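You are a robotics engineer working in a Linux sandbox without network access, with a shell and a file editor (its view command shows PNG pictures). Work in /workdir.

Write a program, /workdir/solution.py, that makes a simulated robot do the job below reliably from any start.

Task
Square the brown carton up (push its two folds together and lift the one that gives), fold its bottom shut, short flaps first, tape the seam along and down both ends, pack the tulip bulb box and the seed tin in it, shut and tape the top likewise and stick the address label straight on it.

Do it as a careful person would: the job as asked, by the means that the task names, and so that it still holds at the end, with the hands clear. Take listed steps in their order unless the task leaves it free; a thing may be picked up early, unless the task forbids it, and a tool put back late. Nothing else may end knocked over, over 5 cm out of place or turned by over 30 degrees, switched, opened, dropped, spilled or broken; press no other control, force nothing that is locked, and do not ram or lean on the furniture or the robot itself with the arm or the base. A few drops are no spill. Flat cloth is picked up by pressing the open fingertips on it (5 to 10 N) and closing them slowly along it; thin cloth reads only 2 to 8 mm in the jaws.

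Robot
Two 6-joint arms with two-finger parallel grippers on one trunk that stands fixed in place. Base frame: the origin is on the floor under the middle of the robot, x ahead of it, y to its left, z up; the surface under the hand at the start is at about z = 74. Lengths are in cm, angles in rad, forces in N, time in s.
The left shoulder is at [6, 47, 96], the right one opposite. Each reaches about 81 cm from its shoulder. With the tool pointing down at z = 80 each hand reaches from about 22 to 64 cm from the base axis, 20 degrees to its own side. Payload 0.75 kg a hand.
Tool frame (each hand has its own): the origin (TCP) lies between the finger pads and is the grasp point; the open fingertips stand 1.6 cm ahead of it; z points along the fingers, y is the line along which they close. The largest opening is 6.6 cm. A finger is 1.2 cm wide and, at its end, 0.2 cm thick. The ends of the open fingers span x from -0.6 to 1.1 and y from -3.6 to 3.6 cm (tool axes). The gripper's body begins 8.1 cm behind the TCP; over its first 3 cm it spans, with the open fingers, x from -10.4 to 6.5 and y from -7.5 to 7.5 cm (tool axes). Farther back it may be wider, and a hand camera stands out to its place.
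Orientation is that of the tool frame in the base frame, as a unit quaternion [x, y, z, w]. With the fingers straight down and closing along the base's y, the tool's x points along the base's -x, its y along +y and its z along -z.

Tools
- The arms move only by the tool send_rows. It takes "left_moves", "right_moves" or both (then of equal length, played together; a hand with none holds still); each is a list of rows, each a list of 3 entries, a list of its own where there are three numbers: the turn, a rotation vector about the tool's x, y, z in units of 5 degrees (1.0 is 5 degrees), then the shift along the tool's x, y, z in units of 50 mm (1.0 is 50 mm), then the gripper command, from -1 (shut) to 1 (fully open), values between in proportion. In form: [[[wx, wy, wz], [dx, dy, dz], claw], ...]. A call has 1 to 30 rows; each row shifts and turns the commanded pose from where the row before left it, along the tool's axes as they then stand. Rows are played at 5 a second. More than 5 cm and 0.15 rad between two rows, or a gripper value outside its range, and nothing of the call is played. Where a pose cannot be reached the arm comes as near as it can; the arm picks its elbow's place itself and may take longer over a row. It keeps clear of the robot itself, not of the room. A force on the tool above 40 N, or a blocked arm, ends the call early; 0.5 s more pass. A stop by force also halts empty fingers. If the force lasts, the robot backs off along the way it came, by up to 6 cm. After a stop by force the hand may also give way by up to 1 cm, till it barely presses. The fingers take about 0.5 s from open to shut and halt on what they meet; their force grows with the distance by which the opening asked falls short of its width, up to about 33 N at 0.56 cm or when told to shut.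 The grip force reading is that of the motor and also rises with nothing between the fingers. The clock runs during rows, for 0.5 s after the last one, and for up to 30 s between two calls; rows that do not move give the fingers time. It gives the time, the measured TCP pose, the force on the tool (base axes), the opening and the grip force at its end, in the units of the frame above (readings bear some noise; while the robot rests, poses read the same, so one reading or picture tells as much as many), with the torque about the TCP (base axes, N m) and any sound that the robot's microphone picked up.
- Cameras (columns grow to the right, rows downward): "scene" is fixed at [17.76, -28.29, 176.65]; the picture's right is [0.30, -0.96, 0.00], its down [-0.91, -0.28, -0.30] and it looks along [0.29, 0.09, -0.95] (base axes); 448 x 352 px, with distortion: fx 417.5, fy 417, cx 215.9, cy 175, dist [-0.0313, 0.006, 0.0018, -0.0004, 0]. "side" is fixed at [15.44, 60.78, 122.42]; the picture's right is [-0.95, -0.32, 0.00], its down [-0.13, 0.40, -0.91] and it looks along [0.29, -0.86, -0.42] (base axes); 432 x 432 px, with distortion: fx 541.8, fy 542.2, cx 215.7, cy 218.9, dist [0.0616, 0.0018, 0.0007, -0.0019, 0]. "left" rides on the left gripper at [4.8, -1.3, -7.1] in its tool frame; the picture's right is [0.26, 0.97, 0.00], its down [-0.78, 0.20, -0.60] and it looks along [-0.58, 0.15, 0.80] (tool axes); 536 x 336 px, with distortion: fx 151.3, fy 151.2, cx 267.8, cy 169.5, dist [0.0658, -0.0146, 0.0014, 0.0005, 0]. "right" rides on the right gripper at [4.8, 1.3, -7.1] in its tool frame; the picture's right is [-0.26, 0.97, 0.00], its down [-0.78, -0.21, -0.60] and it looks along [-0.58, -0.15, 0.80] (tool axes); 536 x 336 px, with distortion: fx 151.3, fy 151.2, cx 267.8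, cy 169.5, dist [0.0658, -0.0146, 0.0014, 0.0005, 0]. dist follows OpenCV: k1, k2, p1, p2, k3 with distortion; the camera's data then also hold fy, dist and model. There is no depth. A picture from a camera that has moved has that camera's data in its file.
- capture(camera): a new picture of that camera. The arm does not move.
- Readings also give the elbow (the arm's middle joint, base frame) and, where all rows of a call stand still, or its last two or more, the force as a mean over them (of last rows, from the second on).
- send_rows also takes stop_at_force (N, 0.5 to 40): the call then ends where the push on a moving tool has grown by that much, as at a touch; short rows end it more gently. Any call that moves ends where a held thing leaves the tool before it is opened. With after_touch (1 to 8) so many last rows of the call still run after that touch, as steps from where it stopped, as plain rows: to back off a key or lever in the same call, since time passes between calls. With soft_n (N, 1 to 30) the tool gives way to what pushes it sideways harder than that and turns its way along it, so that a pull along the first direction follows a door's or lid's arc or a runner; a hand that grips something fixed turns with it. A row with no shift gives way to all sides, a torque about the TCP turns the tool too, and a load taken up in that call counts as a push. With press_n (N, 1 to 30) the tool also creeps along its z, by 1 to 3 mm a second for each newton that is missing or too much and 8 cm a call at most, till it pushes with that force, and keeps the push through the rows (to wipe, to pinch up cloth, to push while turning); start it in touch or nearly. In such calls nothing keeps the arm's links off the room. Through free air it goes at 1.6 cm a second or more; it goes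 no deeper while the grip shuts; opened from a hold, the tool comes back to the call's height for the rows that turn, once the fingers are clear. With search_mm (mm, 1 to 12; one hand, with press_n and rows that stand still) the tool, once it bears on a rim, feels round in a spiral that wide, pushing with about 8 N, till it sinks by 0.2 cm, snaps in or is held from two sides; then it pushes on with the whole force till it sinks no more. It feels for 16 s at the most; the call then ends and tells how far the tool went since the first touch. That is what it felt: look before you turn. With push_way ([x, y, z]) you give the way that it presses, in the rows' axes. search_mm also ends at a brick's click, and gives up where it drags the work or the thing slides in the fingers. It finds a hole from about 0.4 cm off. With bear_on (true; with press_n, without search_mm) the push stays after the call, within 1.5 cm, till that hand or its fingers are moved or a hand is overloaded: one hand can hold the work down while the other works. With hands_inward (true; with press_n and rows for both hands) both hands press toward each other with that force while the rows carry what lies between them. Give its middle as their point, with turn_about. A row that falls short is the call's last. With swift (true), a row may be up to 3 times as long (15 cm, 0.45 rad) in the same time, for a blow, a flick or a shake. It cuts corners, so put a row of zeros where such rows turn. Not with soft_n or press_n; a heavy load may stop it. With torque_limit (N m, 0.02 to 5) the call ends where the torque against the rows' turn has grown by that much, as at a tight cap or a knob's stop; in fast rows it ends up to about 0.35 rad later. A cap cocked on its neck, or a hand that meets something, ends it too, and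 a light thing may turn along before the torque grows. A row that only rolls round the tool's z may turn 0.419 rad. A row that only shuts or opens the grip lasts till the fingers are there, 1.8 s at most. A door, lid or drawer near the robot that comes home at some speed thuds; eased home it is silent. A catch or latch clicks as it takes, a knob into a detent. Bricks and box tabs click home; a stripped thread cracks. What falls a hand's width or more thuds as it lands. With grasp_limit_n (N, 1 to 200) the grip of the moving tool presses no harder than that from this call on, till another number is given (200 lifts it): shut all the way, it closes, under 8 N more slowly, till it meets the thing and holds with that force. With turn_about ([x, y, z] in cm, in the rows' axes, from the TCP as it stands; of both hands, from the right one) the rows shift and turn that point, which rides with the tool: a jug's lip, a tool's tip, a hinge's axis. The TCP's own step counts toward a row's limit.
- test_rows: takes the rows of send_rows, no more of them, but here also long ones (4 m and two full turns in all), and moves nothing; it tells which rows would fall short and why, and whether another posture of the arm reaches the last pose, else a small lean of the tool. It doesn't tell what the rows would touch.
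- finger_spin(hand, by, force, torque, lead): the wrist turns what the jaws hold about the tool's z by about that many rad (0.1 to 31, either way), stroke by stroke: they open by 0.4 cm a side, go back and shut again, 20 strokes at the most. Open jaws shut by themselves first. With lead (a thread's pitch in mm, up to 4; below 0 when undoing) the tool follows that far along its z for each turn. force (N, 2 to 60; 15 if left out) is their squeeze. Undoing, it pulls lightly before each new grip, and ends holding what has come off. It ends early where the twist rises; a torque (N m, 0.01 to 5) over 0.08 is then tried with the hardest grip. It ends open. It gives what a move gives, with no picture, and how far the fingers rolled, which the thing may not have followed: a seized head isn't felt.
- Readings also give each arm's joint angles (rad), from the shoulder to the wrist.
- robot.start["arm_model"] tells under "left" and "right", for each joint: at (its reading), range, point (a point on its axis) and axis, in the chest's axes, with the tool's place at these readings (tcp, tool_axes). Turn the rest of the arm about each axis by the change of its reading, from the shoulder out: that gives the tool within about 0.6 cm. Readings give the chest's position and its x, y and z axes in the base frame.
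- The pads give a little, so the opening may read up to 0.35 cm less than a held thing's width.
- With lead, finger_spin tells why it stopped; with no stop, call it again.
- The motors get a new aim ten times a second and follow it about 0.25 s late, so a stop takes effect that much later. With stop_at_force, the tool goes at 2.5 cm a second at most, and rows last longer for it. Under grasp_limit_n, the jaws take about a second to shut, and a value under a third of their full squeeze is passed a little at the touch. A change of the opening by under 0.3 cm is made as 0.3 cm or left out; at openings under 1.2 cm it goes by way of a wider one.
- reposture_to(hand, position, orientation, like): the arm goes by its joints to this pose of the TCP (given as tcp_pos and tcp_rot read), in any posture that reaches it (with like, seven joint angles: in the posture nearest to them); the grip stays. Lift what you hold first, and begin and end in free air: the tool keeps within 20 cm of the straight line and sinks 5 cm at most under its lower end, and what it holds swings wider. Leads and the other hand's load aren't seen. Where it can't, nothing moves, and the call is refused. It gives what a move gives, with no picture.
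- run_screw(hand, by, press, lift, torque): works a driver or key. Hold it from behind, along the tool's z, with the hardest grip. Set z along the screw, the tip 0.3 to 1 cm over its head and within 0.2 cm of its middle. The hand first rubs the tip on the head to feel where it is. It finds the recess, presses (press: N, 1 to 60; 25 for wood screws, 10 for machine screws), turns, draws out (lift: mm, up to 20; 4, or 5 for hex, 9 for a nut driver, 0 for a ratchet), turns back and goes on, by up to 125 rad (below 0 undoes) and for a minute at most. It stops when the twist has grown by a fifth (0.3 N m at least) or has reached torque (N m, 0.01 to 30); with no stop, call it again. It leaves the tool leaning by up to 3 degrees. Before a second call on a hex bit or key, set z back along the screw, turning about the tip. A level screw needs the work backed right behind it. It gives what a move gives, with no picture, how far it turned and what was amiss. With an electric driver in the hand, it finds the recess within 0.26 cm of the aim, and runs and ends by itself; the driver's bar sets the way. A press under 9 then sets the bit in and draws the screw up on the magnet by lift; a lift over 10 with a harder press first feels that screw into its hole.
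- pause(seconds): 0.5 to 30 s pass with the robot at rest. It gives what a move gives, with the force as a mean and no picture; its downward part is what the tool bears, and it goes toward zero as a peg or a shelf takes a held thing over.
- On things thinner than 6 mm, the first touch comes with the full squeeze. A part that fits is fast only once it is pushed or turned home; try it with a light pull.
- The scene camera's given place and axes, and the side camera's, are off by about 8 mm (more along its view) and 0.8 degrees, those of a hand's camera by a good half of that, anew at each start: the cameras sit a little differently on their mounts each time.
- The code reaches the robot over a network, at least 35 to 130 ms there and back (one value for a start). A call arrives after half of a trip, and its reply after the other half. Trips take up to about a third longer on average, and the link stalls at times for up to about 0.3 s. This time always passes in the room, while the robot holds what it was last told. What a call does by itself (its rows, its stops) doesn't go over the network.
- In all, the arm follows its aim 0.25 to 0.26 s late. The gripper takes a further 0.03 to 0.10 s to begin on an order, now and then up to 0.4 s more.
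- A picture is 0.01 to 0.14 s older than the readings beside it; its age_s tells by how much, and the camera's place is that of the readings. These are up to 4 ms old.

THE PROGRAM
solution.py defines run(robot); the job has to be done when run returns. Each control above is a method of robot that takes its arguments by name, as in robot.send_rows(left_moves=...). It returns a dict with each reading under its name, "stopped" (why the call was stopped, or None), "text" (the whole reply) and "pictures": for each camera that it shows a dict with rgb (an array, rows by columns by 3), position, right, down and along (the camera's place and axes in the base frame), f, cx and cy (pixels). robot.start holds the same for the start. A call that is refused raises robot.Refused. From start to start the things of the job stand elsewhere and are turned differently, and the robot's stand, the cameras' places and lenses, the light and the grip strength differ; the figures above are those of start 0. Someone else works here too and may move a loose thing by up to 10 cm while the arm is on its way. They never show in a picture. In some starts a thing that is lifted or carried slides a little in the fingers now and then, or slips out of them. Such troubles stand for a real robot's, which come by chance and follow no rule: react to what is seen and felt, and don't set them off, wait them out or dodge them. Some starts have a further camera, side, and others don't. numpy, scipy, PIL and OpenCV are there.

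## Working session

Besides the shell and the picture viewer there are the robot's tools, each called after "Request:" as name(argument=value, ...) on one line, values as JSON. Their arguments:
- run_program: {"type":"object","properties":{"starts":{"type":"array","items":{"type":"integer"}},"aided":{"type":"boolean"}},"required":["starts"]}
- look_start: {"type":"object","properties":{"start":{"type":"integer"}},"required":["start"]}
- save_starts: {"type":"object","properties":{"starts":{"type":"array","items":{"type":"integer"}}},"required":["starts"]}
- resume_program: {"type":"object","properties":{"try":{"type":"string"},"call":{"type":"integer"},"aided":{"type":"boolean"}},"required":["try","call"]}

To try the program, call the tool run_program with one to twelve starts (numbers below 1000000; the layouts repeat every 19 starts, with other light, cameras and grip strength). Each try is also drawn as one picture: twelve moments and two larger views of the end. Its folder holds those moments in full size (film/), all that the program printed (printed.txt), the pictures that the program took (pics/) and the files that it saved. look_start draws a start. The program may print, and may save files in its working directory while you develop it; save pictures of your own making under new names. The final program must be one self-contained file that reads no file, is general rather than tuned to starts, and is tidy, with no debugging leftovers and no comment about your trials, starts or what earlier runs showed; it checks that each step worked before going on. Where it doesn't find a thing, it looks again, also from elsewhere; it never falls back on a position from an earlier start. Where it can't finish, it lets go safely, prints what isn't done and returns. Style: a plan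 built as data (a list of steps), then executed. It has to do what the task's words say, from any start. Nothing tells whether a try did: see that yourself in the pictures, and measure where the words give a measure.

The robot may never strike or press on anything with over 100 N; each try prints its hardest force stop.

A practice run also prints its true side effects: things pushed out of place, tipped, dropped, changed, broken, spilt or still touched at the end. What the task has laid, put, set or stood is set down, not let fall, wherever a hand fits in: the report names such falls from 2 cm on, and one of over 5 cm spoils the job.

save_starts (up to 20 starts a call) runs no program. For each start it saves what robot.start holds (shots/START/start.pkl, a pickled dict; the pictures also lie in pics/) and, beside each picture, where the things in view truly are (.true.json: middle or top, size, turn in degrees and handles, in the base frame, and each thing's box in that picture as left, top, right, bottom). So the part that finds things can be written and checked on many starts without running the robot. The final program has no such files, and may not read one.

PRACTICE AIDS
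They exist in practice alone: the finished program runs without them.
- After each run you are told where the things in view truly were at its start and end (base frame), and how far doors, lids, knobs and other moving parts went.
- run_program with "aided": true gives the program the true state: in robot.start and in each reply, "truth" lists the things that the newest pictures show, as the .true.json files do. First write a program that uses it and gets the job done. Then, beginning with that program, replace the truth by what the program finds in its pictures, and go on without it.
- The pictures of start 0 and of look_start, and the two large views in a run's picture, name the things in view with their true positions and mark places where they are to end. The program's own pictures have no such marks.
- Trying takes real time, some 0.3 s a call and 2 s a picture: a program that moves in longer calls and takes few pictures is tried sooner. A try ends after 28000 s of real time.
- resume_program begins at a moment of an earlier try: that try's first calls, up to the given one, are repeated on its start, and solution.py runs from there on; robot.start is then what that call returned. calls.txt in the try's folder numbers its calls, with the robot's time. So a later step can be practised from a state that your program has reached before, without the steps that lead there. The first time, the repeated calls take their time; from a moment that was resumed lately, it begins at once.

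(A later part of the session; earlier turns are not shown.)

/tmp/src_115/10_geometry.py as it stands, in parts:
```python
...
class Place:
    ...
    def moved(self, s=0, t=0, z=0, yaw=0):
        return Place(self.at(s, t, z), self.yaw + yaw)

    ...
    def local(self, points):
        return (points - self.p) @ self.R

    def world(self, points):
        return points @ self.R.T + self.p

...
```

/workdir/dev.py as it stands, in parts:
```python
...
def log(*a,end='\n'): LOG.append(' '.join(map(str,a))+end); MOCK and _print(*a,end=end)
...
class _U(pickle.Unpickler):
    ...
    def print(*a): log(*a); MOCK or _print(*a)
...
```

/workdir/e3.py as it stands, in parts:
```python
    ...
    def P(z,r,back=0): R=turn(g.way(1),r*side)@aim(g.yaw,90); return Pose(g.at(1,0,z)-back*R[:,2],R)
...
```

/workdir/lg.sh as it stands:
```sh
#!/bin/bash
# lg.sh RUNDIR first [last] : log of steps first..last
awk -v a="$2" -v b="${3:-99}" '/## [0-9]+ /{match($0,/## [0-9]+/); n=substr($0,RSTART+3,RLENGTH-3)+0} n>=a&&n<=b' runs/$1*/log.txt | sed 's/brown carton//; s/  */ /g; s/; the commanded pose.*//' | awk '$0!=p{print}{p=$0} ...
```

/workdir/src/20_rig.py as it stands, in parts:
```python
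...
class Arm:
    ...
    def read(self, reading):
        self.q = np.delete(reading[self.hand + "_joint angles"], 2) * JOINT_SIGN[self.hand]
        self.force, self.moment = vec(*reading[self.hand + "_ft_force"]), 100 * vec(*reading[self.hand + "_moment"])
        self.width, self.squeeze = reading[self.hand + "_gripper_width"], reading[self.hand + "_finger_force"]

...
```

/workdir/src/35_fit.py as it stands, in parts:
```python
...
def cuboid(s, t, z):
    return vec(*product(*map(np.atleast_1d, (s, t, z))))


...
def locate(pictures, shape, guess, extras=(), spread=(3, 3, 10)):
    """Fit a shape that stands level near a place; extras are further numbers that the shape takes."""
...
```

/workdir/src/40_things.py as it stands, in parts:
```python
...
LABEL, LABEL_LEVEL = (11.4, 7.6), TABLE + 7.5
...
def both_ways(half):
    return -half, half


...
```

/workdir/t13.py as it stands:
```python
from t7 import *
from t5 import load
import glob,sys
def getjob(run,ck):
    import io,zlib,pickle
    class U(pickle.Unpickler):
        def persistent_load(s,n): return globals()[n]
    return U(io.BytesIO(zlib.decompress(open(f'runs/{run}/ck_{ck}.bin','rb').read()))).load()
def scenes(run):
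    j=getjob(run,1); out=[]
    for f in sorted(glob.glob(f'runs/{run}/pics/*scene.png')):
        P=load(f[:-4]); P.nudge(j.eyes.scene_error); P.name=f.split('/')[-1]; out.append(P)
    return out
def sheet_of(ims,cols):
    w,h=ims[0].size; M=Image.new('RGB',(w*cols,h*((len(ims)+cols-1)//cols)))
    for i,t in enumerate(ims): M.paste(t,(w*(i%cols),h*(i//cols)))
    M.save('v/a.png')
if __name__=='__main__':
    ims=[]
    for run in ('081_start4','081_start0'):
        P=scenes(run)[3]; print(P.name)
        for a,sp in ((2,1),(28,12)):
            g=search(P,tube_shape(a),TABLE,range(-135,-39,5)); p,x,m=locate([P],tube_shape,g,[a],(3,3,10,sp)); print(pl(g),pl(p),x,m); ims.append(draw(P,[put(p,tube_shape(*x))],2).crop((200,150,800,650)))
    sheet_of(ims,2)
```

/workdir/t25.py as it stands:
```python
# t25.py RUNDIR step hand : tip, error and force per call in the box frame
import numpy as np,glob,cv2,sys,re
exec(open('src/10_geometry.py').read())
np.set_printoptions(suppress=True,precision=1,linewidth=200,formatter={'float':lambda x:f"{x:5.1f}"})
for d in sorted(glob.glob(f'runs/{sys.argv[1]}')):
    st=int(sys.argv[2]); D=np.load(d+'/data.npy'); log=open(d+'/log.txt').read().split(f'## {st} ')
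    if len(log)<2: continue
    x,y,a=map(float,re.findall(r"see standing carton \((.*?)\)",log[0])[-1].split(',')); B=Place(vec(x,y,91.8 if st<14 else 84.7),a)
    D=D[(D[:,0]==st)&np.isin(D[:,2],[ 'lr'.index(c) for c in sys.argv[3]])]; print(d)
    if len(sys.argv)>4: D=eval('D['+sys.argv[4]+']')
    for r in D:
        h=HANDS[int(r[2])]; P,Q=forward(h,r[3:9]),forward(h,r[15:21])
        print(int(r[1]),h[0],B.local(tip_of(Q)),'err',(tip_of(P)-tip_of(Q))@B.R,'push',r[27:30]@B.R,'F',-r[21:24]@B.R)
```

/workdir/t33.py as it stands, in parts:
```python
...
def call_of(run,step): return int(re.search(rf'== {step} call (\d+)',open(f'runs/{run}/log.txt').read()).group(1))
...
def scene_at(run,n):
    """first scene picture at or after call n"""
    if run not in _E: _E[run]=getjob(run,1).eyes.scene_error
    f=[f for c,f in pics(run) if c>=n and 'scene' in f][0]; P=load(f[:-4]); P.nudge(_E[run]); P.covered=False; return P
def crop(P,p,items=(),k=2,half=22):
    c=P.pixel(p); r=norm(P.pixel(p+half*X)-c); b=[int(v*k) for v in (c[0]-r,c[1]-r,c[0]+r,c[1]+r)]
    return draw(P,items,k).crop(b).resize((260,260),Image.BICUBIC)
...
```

```bash
cd /workdir && for s in 81 90 94 96; do python3 t25.py 118_start$s 26 l | cut -c1-120 | head -13; done; python3 t25.py 118_start90 26 r | cut -c1-120 | tail -12
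```

```text
runs/118_start81
798 l [ -3.8   3.8   3.0] err [  0.0   0.1   0.5] push [  0.0   0.0   0.0] F [  8.3   2.7  -1.5]
799 l [ -3.8   3.8   0.6] err [  0.0   0.5   0.4] push [  0.0   0.0   0.0] F [  8.6   2.3  -2.8]
800 l [ -3.8   3.8   0.6] err [  0.0   0.5   0.3] push [  0.0   0.0   0.0] F [  6.8   2.4  -3.3]
801 l [ -3.8   3.8   0.6] err [ -0.0   0.3   0.3] push [  0.0   0.0   0.0] F [ -3.2  -1.7  -3.2]
802 l [ -3.8   3.8   0.6] err [ -0.0   0.4   0.2] push [  0.0   0.0   0.0] F [  1.3  -2.5  -7.9]
816 l [ -3.8   3.8   1.1] err [ -0.1   0.3  -0.5] push [  0.0   0.0   0.0] F [ -8.7  -5.3  -1.8]
817 l [ -6.6   4.8   1.1] err [  0.2  -1.5  -0.4] push [  0.0   0.0   0.0] F [ -9.2  -2.5   4.2]
819 l [-17.0   8.5  14.0] err [  0.1  -1.0  -0.5] push [  0.0   0.0   0.0] F [ -5.5  -3.2   0.8]
827 l [-17.6   8.2  21.2] err [ -0.2  -0.2  -0.5] push [  0.0   0.0   0.0] F [ -3.8  -1.9   1.4]
828 l [-66.9   3.0  21.3] err [ -0.2  -0.3   0.3] push [  0.0   0.0   0.0] F [ -0.4  -1.2  -2.0]
830 l [-66.1   3.8  19.5] err [ -0.2  -0.2  -0.1] push [  0.0   0.0   0.0] F [  0.6   0.5  -0.7]
runs/118_start90
705 l [ -3.9   3.8   2.3] err [  0.1   0.1   0.1] push [  0.0   0.0   0.0] F [  4.9   2.5  -2.2]
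706 l [ -3.9   3.8  -0.0] err [  0.1   0.2   0.5] push [  0.0   0.0   0.0] F [  6.4   0.4  -4.8]
707 l [ -3.9   3.8  -0.0] err [  0.2   0.2   0.5] push [  0.0   0.0   0.0] F [  0.4  -3.1  -9.8]
708 l [ -3.9   3.8  -0.0] err [  0.2   0.2   0.5] push [  0.0   0.0   0.0] F [  0.8  -2.3 -11.1]
709 l [ -3.9   3.8  -0.0] err [  0.1   0.1   0.5] push [  0.0   0.0   0.0] F [  0.2   0.6 -12.2]
724 l [ -3.9   3.8   0.5] err [ -0.0   0.1  -0.5] push [  0.0   0.0   0.0] F [-12.9  -3.6  -1.7]
725 l [ -6.5   5.3   0.5] err [  0.5  -1.9  -0.5] push [  0.0   0.0   0.0] F [-18.9  -0.1   2.5]
729 l [-15.1   7.4   0.9] err [  0.2  -0.0   0.1] push [  0.0   0.0   0.0] F [  1.5   0.7   4.1]
730 l [-18.4  10.0   5.5] err [  0.3  -0.1  -0.1] push [  0.0   0.0   0.0] F [ -4.6  -2.9   7.1]
733 l [-18.9   9.6  20.5] err [ -0.3  -0.6  -0.1] push [  0.0   0.0   0.0] F [ -4.2  -2.7   5.2]
734 l [-55.5   6.3  21.3] err [ -0.2  -0.2   0.3] push [  0.0   0.0   0.0] F [ -1.5  -0.2  -1.7]
736 l [-54.7   7.1  19.5] err [ -0.2  -0.2  -0.1] push [  0.0   0.0   0.0] F [  0.1   0.6  -1.2]
runs/118_start94
666 l [ -3.5   3.7   1.7] err [  0.1   0.2   0.3] push [  0.0   0.0   0.0] F [  5.3   3.9  -2.3]
667 l [ -3.6   3.8  -0.5] err [  0.0   0.3   0.4] push [  0.0   0.0   0.0] F [  4.6   3.1  -2.5]
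668 l [ -3.6   3.8  -0.5] err [  0.0   0.3   0.3] push [  0.0   0.0   0.0] F [ -2.9  -6.2  -6.0]
669 l [ -3.6   3.8  -0.5] err [ -0.0   0.3   0.3] push [  0.0   0.0   0.0] F [  1.5   2.3  -4.8]
670 l [ -3.6   3.8  -0.5] err [ -0.1   0.3   0.2] push [  0.0   0.0   0.0] F [ -6.3  -8.4  -6.5]
683 l [ -3.6   3.8  -0.0] err [ -0.2   0.0  -0.4] push [  0.0   0.0   0.0] F [ -7.2  -8.0  -1.7]
684 l [ -6.4   4.7  -0.1] err [  0.5  -1.4  -0.5] push [  0.0   0.0   0.0] F [ -8.6  -5.7   1.7]
686 l [-16.7   8.6  12.8] err [  0.2  -0.6  -0.7] push [  0.0   0.0   0.0] F [ -1.3   0.0   3.3]
694 l [-17.2   8.0  21.0] err [  0.1  -0.0  -0.4] push [  0.0   0.0   0.0] F [ -1.0  -0.9   2.0]
695 l [-58.8 -16.0  21.3] err [ -0.1  -0.3   0.2] push [  0.0   0.0   0.0] F [ -0.9  -0.7  -2.0]
697 l [-58.3 -15.0  19.5] err [ -0.1  -0.3  -0.0] push [  0.0   0.0   0.0] F [  0.0  -0.5  -1.4]
707 l [-58.8 -16.0  21.3] err [ -0.2  -0.5  -0.0] push [  0.0   0.0   0.0] F [  0.6  -1.6  -0.3]
runs/118_start96
688 l [ -4.2   6.7   3.5] err [  0.0  -0.0   0.6] push [  0.0   0.0   0.0] F [  5.6   4.8  -1.1]
689 l [ -4.2   6.6   1.2] err [  0.2  -0.3   0.5] push [  0.0   0.0   0.0] F [  6.5   5.6  -2.3]
690 l [ -4.2   6.6   1.2] err [ -0.1   0.2   0.2] push [  0.0   0.0   0.0] F [  4.4   3.2  -1.6]
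691 l [ -4.2   6.6   1.2] err [ -0.1   0.2   0.1] push [  0.0   0.0   0.0] F [ -3.5  -5.2  -5.3]
692 l [ -4.2   6.6   1.2] err [ -0.0   0.2   0.3] push [  0.0   0.0   0.0] F [  6.5   4.5  -3.2]
706 l [ -4.2   6.6   1.7] err [  0.3  -0.3  -0.5] push [  0.0   0.0   0.0] F [ -4.9  -4.2   2.1]
707 l [ -7.0   7.6   1.6] err [  0.3  -0.6  -0.6] push [  0.0   0.0   0.0] F [ -6.9  -5.2   3.4]
709 l [-17.4  11.0  14.7] err [  0.1  -0.1  -0.2] push [  0.0   0.0   0.0] F [ -0.7   0.2   3.2]
717 l [-17.8  10.4  21.0] err [  0.1  -0.1   0.1] push [  0.0   0.0   0.0] F [ -4.1  -6.9   0.0]
718 l [-58.6 -14.5  21.3] err [ -0.1  -0.4   0.2] push [  0.0   0.0   0.0] F [ -1.5  -0.5  -2.1]
720 l [-58.1 -13.5  19.5] err [ -0.0  -0.2   0.0] push [  0.0   0.0   0.0] F [ -0.1   0.8  -2.7]
719 r [  2.5   2.4   0.5] err [  0.1   0.5   0.2] push [  0.0   0.0 -12.0] F [ -0.4  -0.1 -16.9]
720 r [  0.1   2.4   1.5] err [ -0.1   0.3   0.1] push [  0.0   0.0   0.0] F [ -1.3   4.4  -0.6]
721 r [  0.1   2.4   0.4] err [ -0.2   0.5   0.3] push [  0.0   0.0   0.0] F [ -0.3  -0.3  -3.4]
722 r [  0.1   2.4   0.4] err [ -0.1   0.5   0.2] push [  0.0   0.0 -12.0] F [ -0.5   1.5 -16.6]
728 r [  0.1   2.4   0.4] err [ -1.7  -0.2   0.1] push [  0.0   0.0 -12.0] F [  4.3  -3.7  -7.1]
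729 r [ -1.6   2.3   0.5] err [ -0.2   0.5   0.4] push [  0.0   0.0   0.0] F [ -0.7   3.3   0.2]
731 r [ -1.6   2.3   0.5] err [ -0.4   0.6   0.6] push [  0.0   0.0   0.0] F [  0.4  -1.1  -0.6]
732 r [  0.6   2.2   7.0] err [ -0.2   0.3   0.8] push [  0.0   0.0   0.0] F [  1.1  -1.2   3.0]
733 r [  0.8   1.4  21.0] err [  0.1  -0.1   1.3] push [  0.0   0.0   0.0] F [  0.0  -2.9   0.0]
735 r [ 37.2 -35.9  21.3] err [ -0.7  -0.4   0.4] push [  0.0   0.0   0.0] F [ -1.4  -0.2  -1.5]
737 r [ 37.2 -35.9  21.2] err [ -0.5  -0.2   0.2] push [  0.0   0.0   0.0] F [ -0.3   0.3  -1.6]
738 r [ 36.8 -36.1  21.4] err [ -0.2  -0.2   0.3] push [  0.0   0.0   0.0] F [ -1.9  -0.5  -1.7]
```

```bash
cd /workdir && sed -n 1,214p src/10_geometry.py | grep -v '^$' | head -150
```

```text
"""Pack a carton with two soft arms: square it, shut and tape it, fill it, label it.
Lengths are in cm, forces in N; angles are in degrees wherever a pose is written down.
"""
import re
from collections import namedtuple
from functools import cache, cached_property
from itertools import product
import cv2
import numpy as np
from scipy import ndimage
from scipy.optimize import least_squares
from scipy.spatial import ConvexHull
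from scipy.spatial.transform import Rotation
# ---------------------------------------------------------------- geometry
X, Y, Z = np.eye(3)
rad, deg, norm = np.radians, np.degrees, np.linalg.norm
HANDS = ("left", "right")
TABLE = 74.0
STAND_FRONT, STAND_TOP = 17.8, 84.2  # of the robot's own stand, with the gap that the robot keeps from it
FINGERTIP = 1.6  # how far the fingertips stand ahead of the TCP
Pose = namedtuple("Pose", "p R")
class Trouble(Exception):
    """A step did not work."""
class Stopped(Trouble):
    """The robot ended a move early."""
def expect(condition, complaint):
    if not condition:
        raise Trouble(complaint)
def vec(*values):
    return np.array(values, float)
def unit(v):
    return np.asarray(v, float) / norm(v)
def skew(v):
    return np.cross(np.eye(3), v)
def rot(rotvec):
    return cv2.Rodrigues(np.asarray(rotvec, float))[0]
def rotvec(R):
    return Rotation.from_matrix(R).as_rotvec()
def turn(axis, degrees):
    return rot(rad(degrees) * axis)
def sin(degrees):
    return np.sin(rad(degrees))
def cos(degrees):
    return np.cos(rad(degrees))
def heading(azimuth):
    return vec(cos(azimuth), sin(azimuth), 0)
def azimuth(v):
    return deg(np.arctan2(v[1], v[0]))
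def wrap(angle, period=360.0):
    return (angle + period / 2) % period - period / 2
def aim(az, pitch, roll=0.0):
    """Tool pointing along az, pitch below level; at roll 0 the jaws close level, bulky side up."""
    return turn(Z, az) @ turn(Y, 90 + pitch) @ turn(Z, roll)
def frame(z, x):
    z = unit(z)
    x = unit(x - z * (x @ z))
    return np.column_stack([x, np.cross(z, x), z])
def tip(p, R):
    """The TCP pose that puts the middle of the fingertips at p."""
    return Pose(p - FINGERTIP * R[:, 2], R)
def tip_of(pose):
    return pose.p + FINGERTIP * pose.R[:, 2]
def shifted(pose, by):
    return Pose(pose.p + by, pose.R)
def between(a, b, s):
    return Pose(a.p + s * (b.p - a.p), a.R @ rot(s * rotvec(a.R.T @ b.R)))
def gap(a, b):
    """Distance (cm) and angle (rad) between two poses."""
    return norm(b.p - a.p), norm(rotvec(a.R.T @ b.R))
class Place:
    """A level frame: s runs along its yaw, t to the left of that, z up."""
    def __init__(self, p, yaw):
        self.p, self.yaw, self.R = vec(*p), yaw, turn(Z, yaw)
    def way(self, s=0, t=0, z=0):
        return self.R @ vec(s, t, z)
    def at(self, s=0, t=0, z=0):
        return self.p + self.way(s, t, z)
    def moved(self, s=0, t=0, z=0, yaw=0):
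        return Place(self.at(s, t, z), self.yaw + yaw)
    def toward(self, other, share):
        return Place(self.p + share * (other.p - self.p), self.yaw + share * wrap(other.yaw - self.yaw))
    def local(self, points):
        return (points - self.p) @ self.R
    def world(self, points):
        return points @ self.R.T + self.p
    def pose(self, pose):
        return Pose(self.world(pose.p), self.R @ pose.R)
    def tool(self, s, t, z, az, pitch, roll=0):
        """The TCP pose with the fingertips at a point of this frame, aimed in this frame."""
        return tip(self.at(s, t, z), aim(self.yaw + az, pitch, roll))
# ---------------------------------------------------------------- kinematics
SHOULDER = {"left": vec(6, 47, 96), "right": vec(6, -47, 96)}
JOINT_SIGN = {"left": vec(-1, 1, 1, -1, 1, -1), "right": np.ones(6)}
JOINT_LOW = vec(-3.054, -1.815, 0.35, -3.054, -1.832, -3.054)
JOINT_HIGH = vec(3.054, 1.221, 3.106, 3.054, 2.199, 3.054)
UPPER_ARM, FOREARM, HAND = vec(5.955, 0, 30), 30.0, 20.0
STIFFNESS = vec(80, 320, 320, 60, 200, 11)  # N m / rad
FRICTION = rad(vec(0.1, 0.75, 0.55, 0.2, 0.25, 0.2))  # how far a joint rests short of its aim
SAG = rad(vec(0, 0.9, 0.5, 0, 0, 0))
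def chain(hand, q):
    """The tool's pose and each joint's point and axis."""
    p, R, joints = SHOULDER[hand], np.eye(3), []
    links = (0 * X, UPPER_ARM, FOREARM * X, 0 * X, 0 * X, HAND * X)
    for axis, angle, link in zip((Z, Y, Y, X, Y, X), q - vec(0, 0, np.pi / 2, 0, 0, 0), links):
        joints.append((p, R @ axis))
        R = R @ rot(angle * axis)
        p = p + R @ link
    return Pose(p, R @ turn(Y, 90)), joints
def forward(hand, q):
    return chain(hand, q)[0]
def jacobian(hand, q):
    pose, joints = chain(hand, q)
    return np.column_stack([np.r_[skew(axis) @ (pose.p - p), axis] for p, axis in joints])
def postures(hand, pose):
    """Both sets of joint angles that give this pose, or nearly; none if it is well out of reach."""
    w = pose.p - HAND * pose.R[:, 2] - SHOULDER[hand]
    upper, bend, d = norm(UPPER_ARM), np.arctan2(UPPER_ARM[0], UPPER_ARM[2]), norm(w)
    if not 8 < d < upper + FOREARM + 1.5:
        return []
    d = min(d, upper + FOREARM - 1e-6)
    q0 = np.arctan2(w[1], w[0])
    q1 = np.arctan2(norm(w[:2]), w[2]) - np.arccos((upper**2 + d**2 - FOREARM**2) / (2 * upper * d)) - bend
    q2 = np.pi + bend - np.arccos((upper**2 + FOREARM**2 - d**2) / (2 * upper * FOREARM))
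    M = (rot(q0 * Z) @ rot((q1 + q2 - np.pi / 2) * Y)).T @ pose.R @ turn(Y, -90)
    q3, q4, q5 = np.arctan2(M[1, 0], -M[2, 0]), np.arccos(np.clip(M[0, 0], -1, 1)), np.arctan2(M[0, 1], M[0, 2])
    flip = wrap(vec(q3, q5) + np.pi, 2 * np.pi)
    return [vec(q0, q1, q2, q3, q4, q5), vec(q0, q1, q2, flip[0], -q4, flip[1])]
def inverse(hand, pose, near):
    """The joint angles for this pose that follow on from near, or None."""
    found = [near + wrap(q - near, 2 * np.pi) for q in postures(hand, pose)]
    return min(found, key=lambda q: np.abs(q - near).sum(), default=None)
def raised(hand, q, height=106):
    """The posture with the shoulder lifted till the hand is high above all things."""
    pose = forward(hand, q)
    lift = (height - tip_of(pose)[2]) / norm((pose.p - SHOULDER[hand])[:2])
    return q - vec(0, np.clip(lift, 0, min(0.7, q[1] - JOINT_LOW[1] - 0.1)), 0, 0, 0, 0)
def room(q):
    """How far (rad) the nearest joint limit is, or the straight wrist, where the arm loses an axis."""
    return -9.0 if q is None else min((q - JOINT_LOW).min(), (JOINT_HIGH - q).min(), abs(q[4]) - 0.1)
```

```bash
cd /workdir && cat src/35_fit.py | sed -n 1,99p; cat t55.py; cat ed.py; cat t33.py | head -40
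```

```text
# ---------------------------------------------------------------- fitting shapes to pictures
# A shape is a list of convex parts, each given by the shade that it shows and by its corners.

def cuboid(s, t, z):
    return vec(*product(*map(np.atleast_1d, (s, t, z))))


def drum(s, t, z, radius):
    return np.vstack([cuboid(s + radius * cos(angle), t + radius * sin(angle), z) for angle in range(0, 360, 15)])


def search(picture, shape, z, yaws, barred=lambda points: False):
    """The place where a top view is most like the shape."""
    cell = 0.5
    half = int(max(norm(corners[:, :2], axis=1).max() for _, corners in shape) / cell) + 5
    views = [picture.sample(picture.shades[shade], floor_grid(z + corners[:, 2].max(), cell)) for shade, corners in shape]
    grid, found = floor_grid(z, cell), []
    penalty = 9.0 * barred(grid)
    for yaw in yaws:
        likeness = -penalty
        for (_, corners), view in zip(shape, views):
            inside = np.zeros((2 * half + 1,) * 2, np.uint8)
            outline = half - (corners @ turn(Z, yaw).T)[:, 1::-1] / cell
            cv2.fillConvexPoly(inside, cv2.convexHull(outline.round().astype(np.int32)), 1)
            ring = morph(inside, cv2.MORPH_DILATE, 4) & (inside == 0)
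            likeness = likeness + cv2.filter2D(view, -1, inside / inside.sum() - ring / ring.sum())
        found.append((likeness.max(), Place(grid.reshape(-1, 3)[likeness.argmax()], yaw)))
    return max(found, key=lambda f: f[0])[1]


def rim(picture, corners):
    """Weights of the corners that give points round a part's silhouette, and the outward way at each."""
    local = (corners - picture.p) @ picture.R
    hull = cv2.convexHull((local[:, :2] / np.maximum(local[:, 2:], 0.1)).astype(np.float32), returnPoints=False)[:, 0]
    weights, sides, pick = [], [], np.eye(len(corners))
    for a, b in zip(hull, np.roll(hull, -1)):
        across = np.cross(corners[b] - corners[a], unit(corners[a] - picture.p))
        count = int(norm(across) / 0.7 + 0.6)
        weights += [pick[a] + (i + 0.5) / count * (pick[b] - pick[a]) for i in range(count)]
        sides += [corners[b] - corners[a]] * count
    points = np.reshape(weights, (-1, len(corners))) @ corners
    along = picture.pixel(points + 0.01 * np.reshape(sides, (-1, 3))) - picture.pixel(points)
    return np.reshape(weights, (-1, len(corners))), along[:, ::-1] * (1, -1) / norm(along, axis=1, keepdims=True).clip(1e-9)


def edges(picture, model, x, steps, reach):
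    """How far (cm) the pictured edges lie outside the model's, where they show, and how that changes with x."""
    parts, variants = model(x), [model(x + step) for step in np.diag(steps)]
    hulls = [cv2.convexHull(picture.pixel(corners).astype(np.float32)) for _, corners in parts]
    found = []
    for i, (shade, corners) in enumerate(parts):
        weights, outward = rim(picture, corners)
        pixels = picture.pixel(weights @ corners)
        scale = norm(picture.pixel(weights @ corners + 0.1 * picture.R[:, 0]) - pixels, axis=1).clip(1e-3) / 0.1
        line = pixels[:, None] + np.linspace(-reach, reach, 15)[:, None] * (outward * scale[:, None])[:, None]
        profile, grey = (cv2.remap(picture.shades[kind], *np.moveaxis(line.clip(-9, 2000).astype(np.float32), -1, 0),
                                   cv2.INTER_LINEAR, borderValue=np.nan) for kind in (shade, "grey"))
        inner, outer = np.nan_to_num(profile[:, :2].mean(1)), np.nan_to_num(profile[:, -2:].mean(1))
        screened = picture.covered | (picture.ground(pixels, STAND_TOP)[:, 0] < STAND_FRONT + reach + 0.5)
        hidden = np.isnan(profile).any(1) | (grey[:, -2:].mean(1) > 0) & screened & (shade != "paper")
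        offsets = reach * (2 * np.nan_to_num(profile.mean(1)) - inner - outer) / np.maximum(inner - outer, 0.1)
        slopes = np.column_stack([((picture.pixel(weights @ variant[i][1]) - pixels) * outward).sum(1) / scale
                                  for variant in variants])
        alike = [hull for j, hull in enumerate(hulls) if j != i and parts[j][0] == shade]
        free = [all(cv2.pointPolygonTest(hull, beyond, False) < 0 for hull in alike)
                for beyond in (pixels + 0.6 * outward * scale[:, None]).tolist()]
        found.append([values[free] for values in (offsets, slopes, (inner - outer > 0.9) & ~hidden, hidden)])
    return [np.concatenate(part) for part in zip(*found)]


def fit(pictures, model, start, spread, reaches=(2.4, 2.4, 1.5, 1.5, 0.9, 0.9, 0.7)):
    """The numbers x that make model(x) match the pictures, and the share of its open edges that then do."""
    spread, change = vec(*spread), np.zeros(len(start))
    for reach in reaches:
        found = [edges(picture, model, start + change * spread, 0.02 * spread, reach) for picture in pictures]
        offset, slope, shown, hidden = map(np.concatenate, zip(*found))
        slope, step = slope / 0.02, 0 * change
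        for _ in range(3):
            weight = shown / ((0.25 * reach) ** 2 + (offset - slope @ step) ** 2) / 3
            step = np.linalg.solve((slope.T * weight) @ slope + np.eye(len(step)), (slope.T * weight) @ offset - change)
        change = change + step
    matched = shown & (np.abs(offset - slope @ step) < 0.3)
    return start + change * spread, matched.sum() / max((~hidden).sum(), 0.5 * len(hidden))


def locate(pictures, shape, guess, extras=(), spread=(3, 3, 10)):
    """Fit a shape that stands level near a place; extras are further numbers that the shape takes."""
    def model(x):
        place = Place((*x[:2], guess.p[2]), x[2])
        return [(shade, place.world(corners)) for shade, corners in shape(*x[3:])]

    x, match = fit(pictures, model, vec(*guess.p[:2], guess.yaw, *extras), spread)
    return Place((*x[:2], guess.p[2]), x[2]), x[3:], match


def best_fit(fits):
    return max(fits, key=lambda found: found[-1])
from t44 import *
import types
def fake(run,n):
    j=getjob(run,[int(m.group(1)) for m in re.finditer(r'== (\d+) call (\d+)',open(f'runs/{run}/log.txt').read()) if int(m.group(2))<=n][-1]); j.rig.robot=types.SimpleNamespace(truth={},n=n)
    def look(c='scene'): P=scene_at(run,n); P.covered=True; return P
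    j.eyes.look=look; j.look_out=lambda h:hand_at(run,n+1,h); j.report=lambda name,p,x,m,P:print('  ',name,pl(p),np.round(x),round(m,2),end=''); return j
if __name__=='__main__':
  for a in (('116_start78',654),('111_start48',697),('115_start59',689),('116_start78',641)):
    j=fake(*a); j.find_gun(); print(' ->',j.gun.p.round(1),j.gun_roll)
def sub(f,a,b,n=1):
    import glob
    f=glob.glob(f'/workdir/src/{f}*')[0] if f[0].isdigit() else f
    s=open(f).read(); assert a in s,(f,a); open(f,'w').write(s.replace(a,b) if n==0 else s.replace(a,b,n))
def func(f,name,new):
    """replace a top-level def (or method, if name starts with spaces)"""
    import glob,re
    f=glob.glob(f'/workdir/src/{f}*')[0]; s=open(f).read(); ind=name[:len(name)-len(name.lstrip())]
    m=re.search(r'^'+ind+r'def '+name.strip()+r'\(.*\n(?:(?:'+ind+r'[ \t].*)?\n)*',s,re.M); assert m,name
    old=m.group(0); tail=old[len(old.rstrip('\n')):]
    open(f,'w').write(s[:m.start()]+(new.strip('\n')+tail if new else '')+s[m.end():])
from t13 import *
import re
def pics(run):
    caps=[int(l.split()[0]) for l in open(f'runs/{run}/calls.txt') if 'capture' in l]
    fs=[f for f in sorted(glob.glob(f'runs/{run}/pics/*.png'),key=lambda f:int(f.split('/')[-1].split('_')[0])) if '/000_' not in f]
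    return list(zip(caps,fs))
def call_of(run,step): return int(re.search(rf'== {step} call (\d+)',open(f'runs/{run}/log.txt').read()).group(1))
_E={}
def scene_at(run,n):
    """first scene picture at or after call n"""
    if run not in _E: _E[run]=getjob(run,1).eyes.scene_error
    f=[f for c,f in pics(run) if c>=n and 'scene' in f][0]; P=load(f[:-4]); P.nudge(_E[run]); P.covered=False; return P
def crop(P,p,items=(),k=2,half=22):
    c=P.pixel(p); r=norm(P.pixel(p+half*X)-c); b=[int(v*k) for v in (c[0]-r,c[1]-r,c[0]+r,c[1]+r)]
    return draw(P,items,k).crop(b).resize((260,260),Image.BICUBIC)
if __name__=='__main__':
  ims=[]
  for st in (15,16,17):
    for run in ('105_start41','105_start44','105_start46','105_start20'):
        j=getjob(run,st); P=scene_at(run,call_of(run,st))
        ims.append(crop(P,j.box.p,half=17))
        g=j.box.world(cuboid(np.arange(-LONG,LONG,0.5),np.arange(-WIDE,WIDE,0.5),-3))[None]
        print(run,st,[(s,float((P.sample(P.shades[s],g)>0).sum()/4)) for s in ('metal','pale')])
  sheet_of(ims,4)
```

```bash
cd /workdir && cat > t57.py <<'E'
from t33 import *
def laid_shape():
    return [("paper", cuboid((-2, LABEL[0] / 2), both_ways(LABEL[1] / 2), 0)),
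            ("paper", np.vstack([cuboid(s, both_ways(LABEL[1] / 2), z) for s, z in ((-2, 0), (-5.4, 1.4))]))]
ims=[]
for run in ['118_start%d'%s for s in (81,84,90,92,93,94,96)]+['116_start32']:
    j=getjob(run,26); P=scene_at(run,call_of(run,26)+1); P.covered=True
    g=j.box.moved(t=3.4,z=0.4); tr=re.findall(r'label (\[.*)',open(f'runs/{run}/log.txt').read().split('## 26')[1])[0]
    out=[]
    for sh in (label_shape,laid_shape):
        p,_,m=locate([P],sh,g); out+=[j.box.local(p.p)[:2].round(1),round(p.yaw-g.yaw,1),round(m,2)]
    print(run,*out,'true',tr)
    ims.append(crop(P,j.box.p,[p.world(c) for _,c in sh()] and (),half=15))
sheet_of(ims,4)
E
python3 t57.py
```

```text
118_start81 [0.  3.8] -3.3 0.79 [-0.2  3.8] -3.7 0.84 true [0.1 3.7 1.2] -2 10 [84.4, 86.7]
118_start84 [0.1 3.9] -2.6 0.88 [0.  3.9] -1.7 0.94 true [-0.   3.7  1.1] -2 7 [84.4, 86.5]
118_start90 [0.  3.4] -3.0 0.93 [-0.   3.4] -2.3 0.93 true [-0.   2.3  1.2] -3 11 [84.4, 86.7]
118_start92 [-0.   3.8] -2.3 0.83 [-0.2  3.8] -2.5 0.89 true [-0.2  3.7  1.1] -2 7 [84.4, 86.5]
118_start93 [-0.1  3.2] -4.0 0.9 [-0.2  3. ] -2.5 0.94 true [0.  2.8 0.9] -2 1 [84.4, 86.1]
118_start94 [0.  3.9] -2.4 0.77 [-0.1  3.8] -2.0 0.86 true [-0.   3.4  1. ] -1 7 [84.4, 86.4]
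118_start96 [-0.3  3.4] -3.2 0.89 [-0.5  3.3] -2.7 0.89 true [-0.7  3.1  1.2] -3 8 [84.5, 86.7]
116_start32 [0.3 3.6] -3.2 0.73 [0.1 3.5] -2.3 0.69 true [0.1 2.8 1.7] -1 23 [84.4, 87.7]
```

View /workdir/v/a.png

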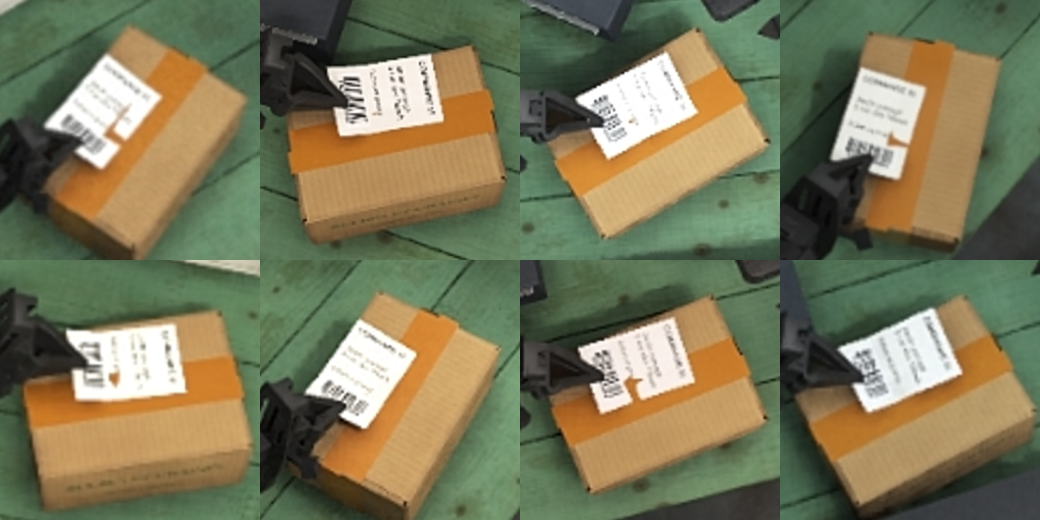

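```bash
cd /workdir && W=150 ./lg.sh 116_start32 25 26; python3 t25.py 116_start32 26 l | cut -c1-110| head -10; grep -n "LABEL_SIDE\|at_label\|to_label" src/*.py | grep -v "^src/75"; cat ma.sh
```

```text
## 25 peel the label off the feeder
 see label (44.2,1.7,0) m=1.00 #819 err [0.2 0.2] 0
 label [-0.1 3.4 6.4] 0 29 [88.1, 93.6]
 az [-30 20] 1.5 1.5 3.8
 floor 44.5 3.5
== 26 call 835 t 1256
## 26 stick the label on
 label [0.1 2.8 1.7] -1 23 [84.4, 87.7]
 label [-0.1 3.7 0.9] 12 11 [84.2, 86.4]
 label [-0.1 3.8 0.7] 12 5 [84.4, 85.9]
 label [-4.3 3.4 0.1] 23 0 [84.4, 84.5]
 see standing carton (28.6,-8.8,-69) [-0.7 90. 90. 90. 90. 0. 0. ] m=0.81 #874 | wall [-0.1 7.5 -5.2] -0.0
 see label (32.9,-7.3,-60) m=1.00 #874 err [0.3 0.2] 0
== 27 call 874 t 1303
runs/116_start32
838 l [ -3.9   2.2   2.0] err [  0.2   0.1   0.4] push [  0.0   0.0   0.0] F [  4.3   2.2  -1.4]
839 l [ -3.9   2.3  -0.4] err [  0.2   0.2   0.4] push [  0.0   0.0   0.0] F [  3.3   2.2  -2.8]
840 l [ -3.9   2.3  -0.4] err [  0.1   0.1   0.4] push [  0.0   0.0   0.0] F [ -3.4  -2.5  -5.1]
841 l [ -3.9   2.3  -0.4] err [  0.1  -0.0   0.4] push [  0.0   0.0   0.0] F [  3.9   2.0  -3.8]
842 l [ -3.9   2.3  -0.4] err [  0.1   0.1   0.4] push [  0.0   0.0   0.0] F [ -1.2  -3.8  -8.2]
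858 l [ -3.9   2.3   0.1] err [ -0.2  -0.3  -0.5] push [  0.0   0.0   0.0] F [ -2.8   0.0  -3.2]
859 l [ -6.5   3.8   0.1] err [  0.2  -1.1  -0.5] push [  0.0   0.0   0.0] F [ -6.3  -2.3   1.6]
861 l [-16.0   9.5  12.9] err [ -0.1  -0.1  -0.6] push [  0.0   0.0   0.0] F [ -1.0  -0.7   2.5]
869 l [-16.6   8.8  20.8] err [ -0.0   0.1  -0.4] push [  0.0   0.0   0.0] F [ -1.5   0.4   2.6]
src/80_plan.py:134:        way = to_label(job, az, pitch)
src/80_plan.py:150:    laying = Need(Z, left=[at_label(ORIGIN.moved(t=LABEL_SIDE), -20, pitch=26)])
src/85_steps.py:193:    job.trace("az", job.label_grip, label_strain(job.box, *grips[job.label_grip]), grips[job.label_grip][1], 10 * job.rig.left.posture([at_label(job.box.moved(t=LABEL_SIDE), job.label_grip[0], 0, 0.6, 26)])[0])
src/85_steps.py:201:    label, _ = job.find("label", lambda picture: locate([picture], label_shape, job.box.moved(t=LABEL_SIDE)), 0.5)
#!/bin/bash
export OMP_NUM_THREADS=1 OPENBLAS_NUM_THREADS=1
python3 mock2.py 0 1 2 3 4 5 6 7 8 9 > /tmp/m1.txt 2>&1 &
python3 mock2.py 10 11 12 13 14 15 16 17 18 > /tmp/m2.txt 2>&1; wait; cat /tmp/m1.txt /tmp/m2.txt | sed "s/'//g; s/leaflet \[.*\]))\]//; s/calls //; s/rows //"
```

```bash
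cd /workdir; grep -l "label" runs/118_start84/* 2>/dev/null; ls runs/118_start84 | head -50 | tr '\n' ' '
```

```text
runs/118_start84/log.txt
runs/118_start84/solution.py
calls.txt ck_1.bin ck_10.bin ck_11.bin ck_12.bin ck_13.bin ck_14.bin ck_15.bin ck_16.bin ck_17.bin ck_18.bin ck_19.bin ck_2.bin ck_20.bin ck_21.bin ck_22.bin ck_23.bin ck_24.bin ck_25.bin ck_26.bin ck_27.bin ck_3.bin ck_4.bin ck_5.bin ck_6.bin ck_7.bin ck_8.bin ck_9.bin data.npy film film.png log.txt pics printed.txt solution.py 
```

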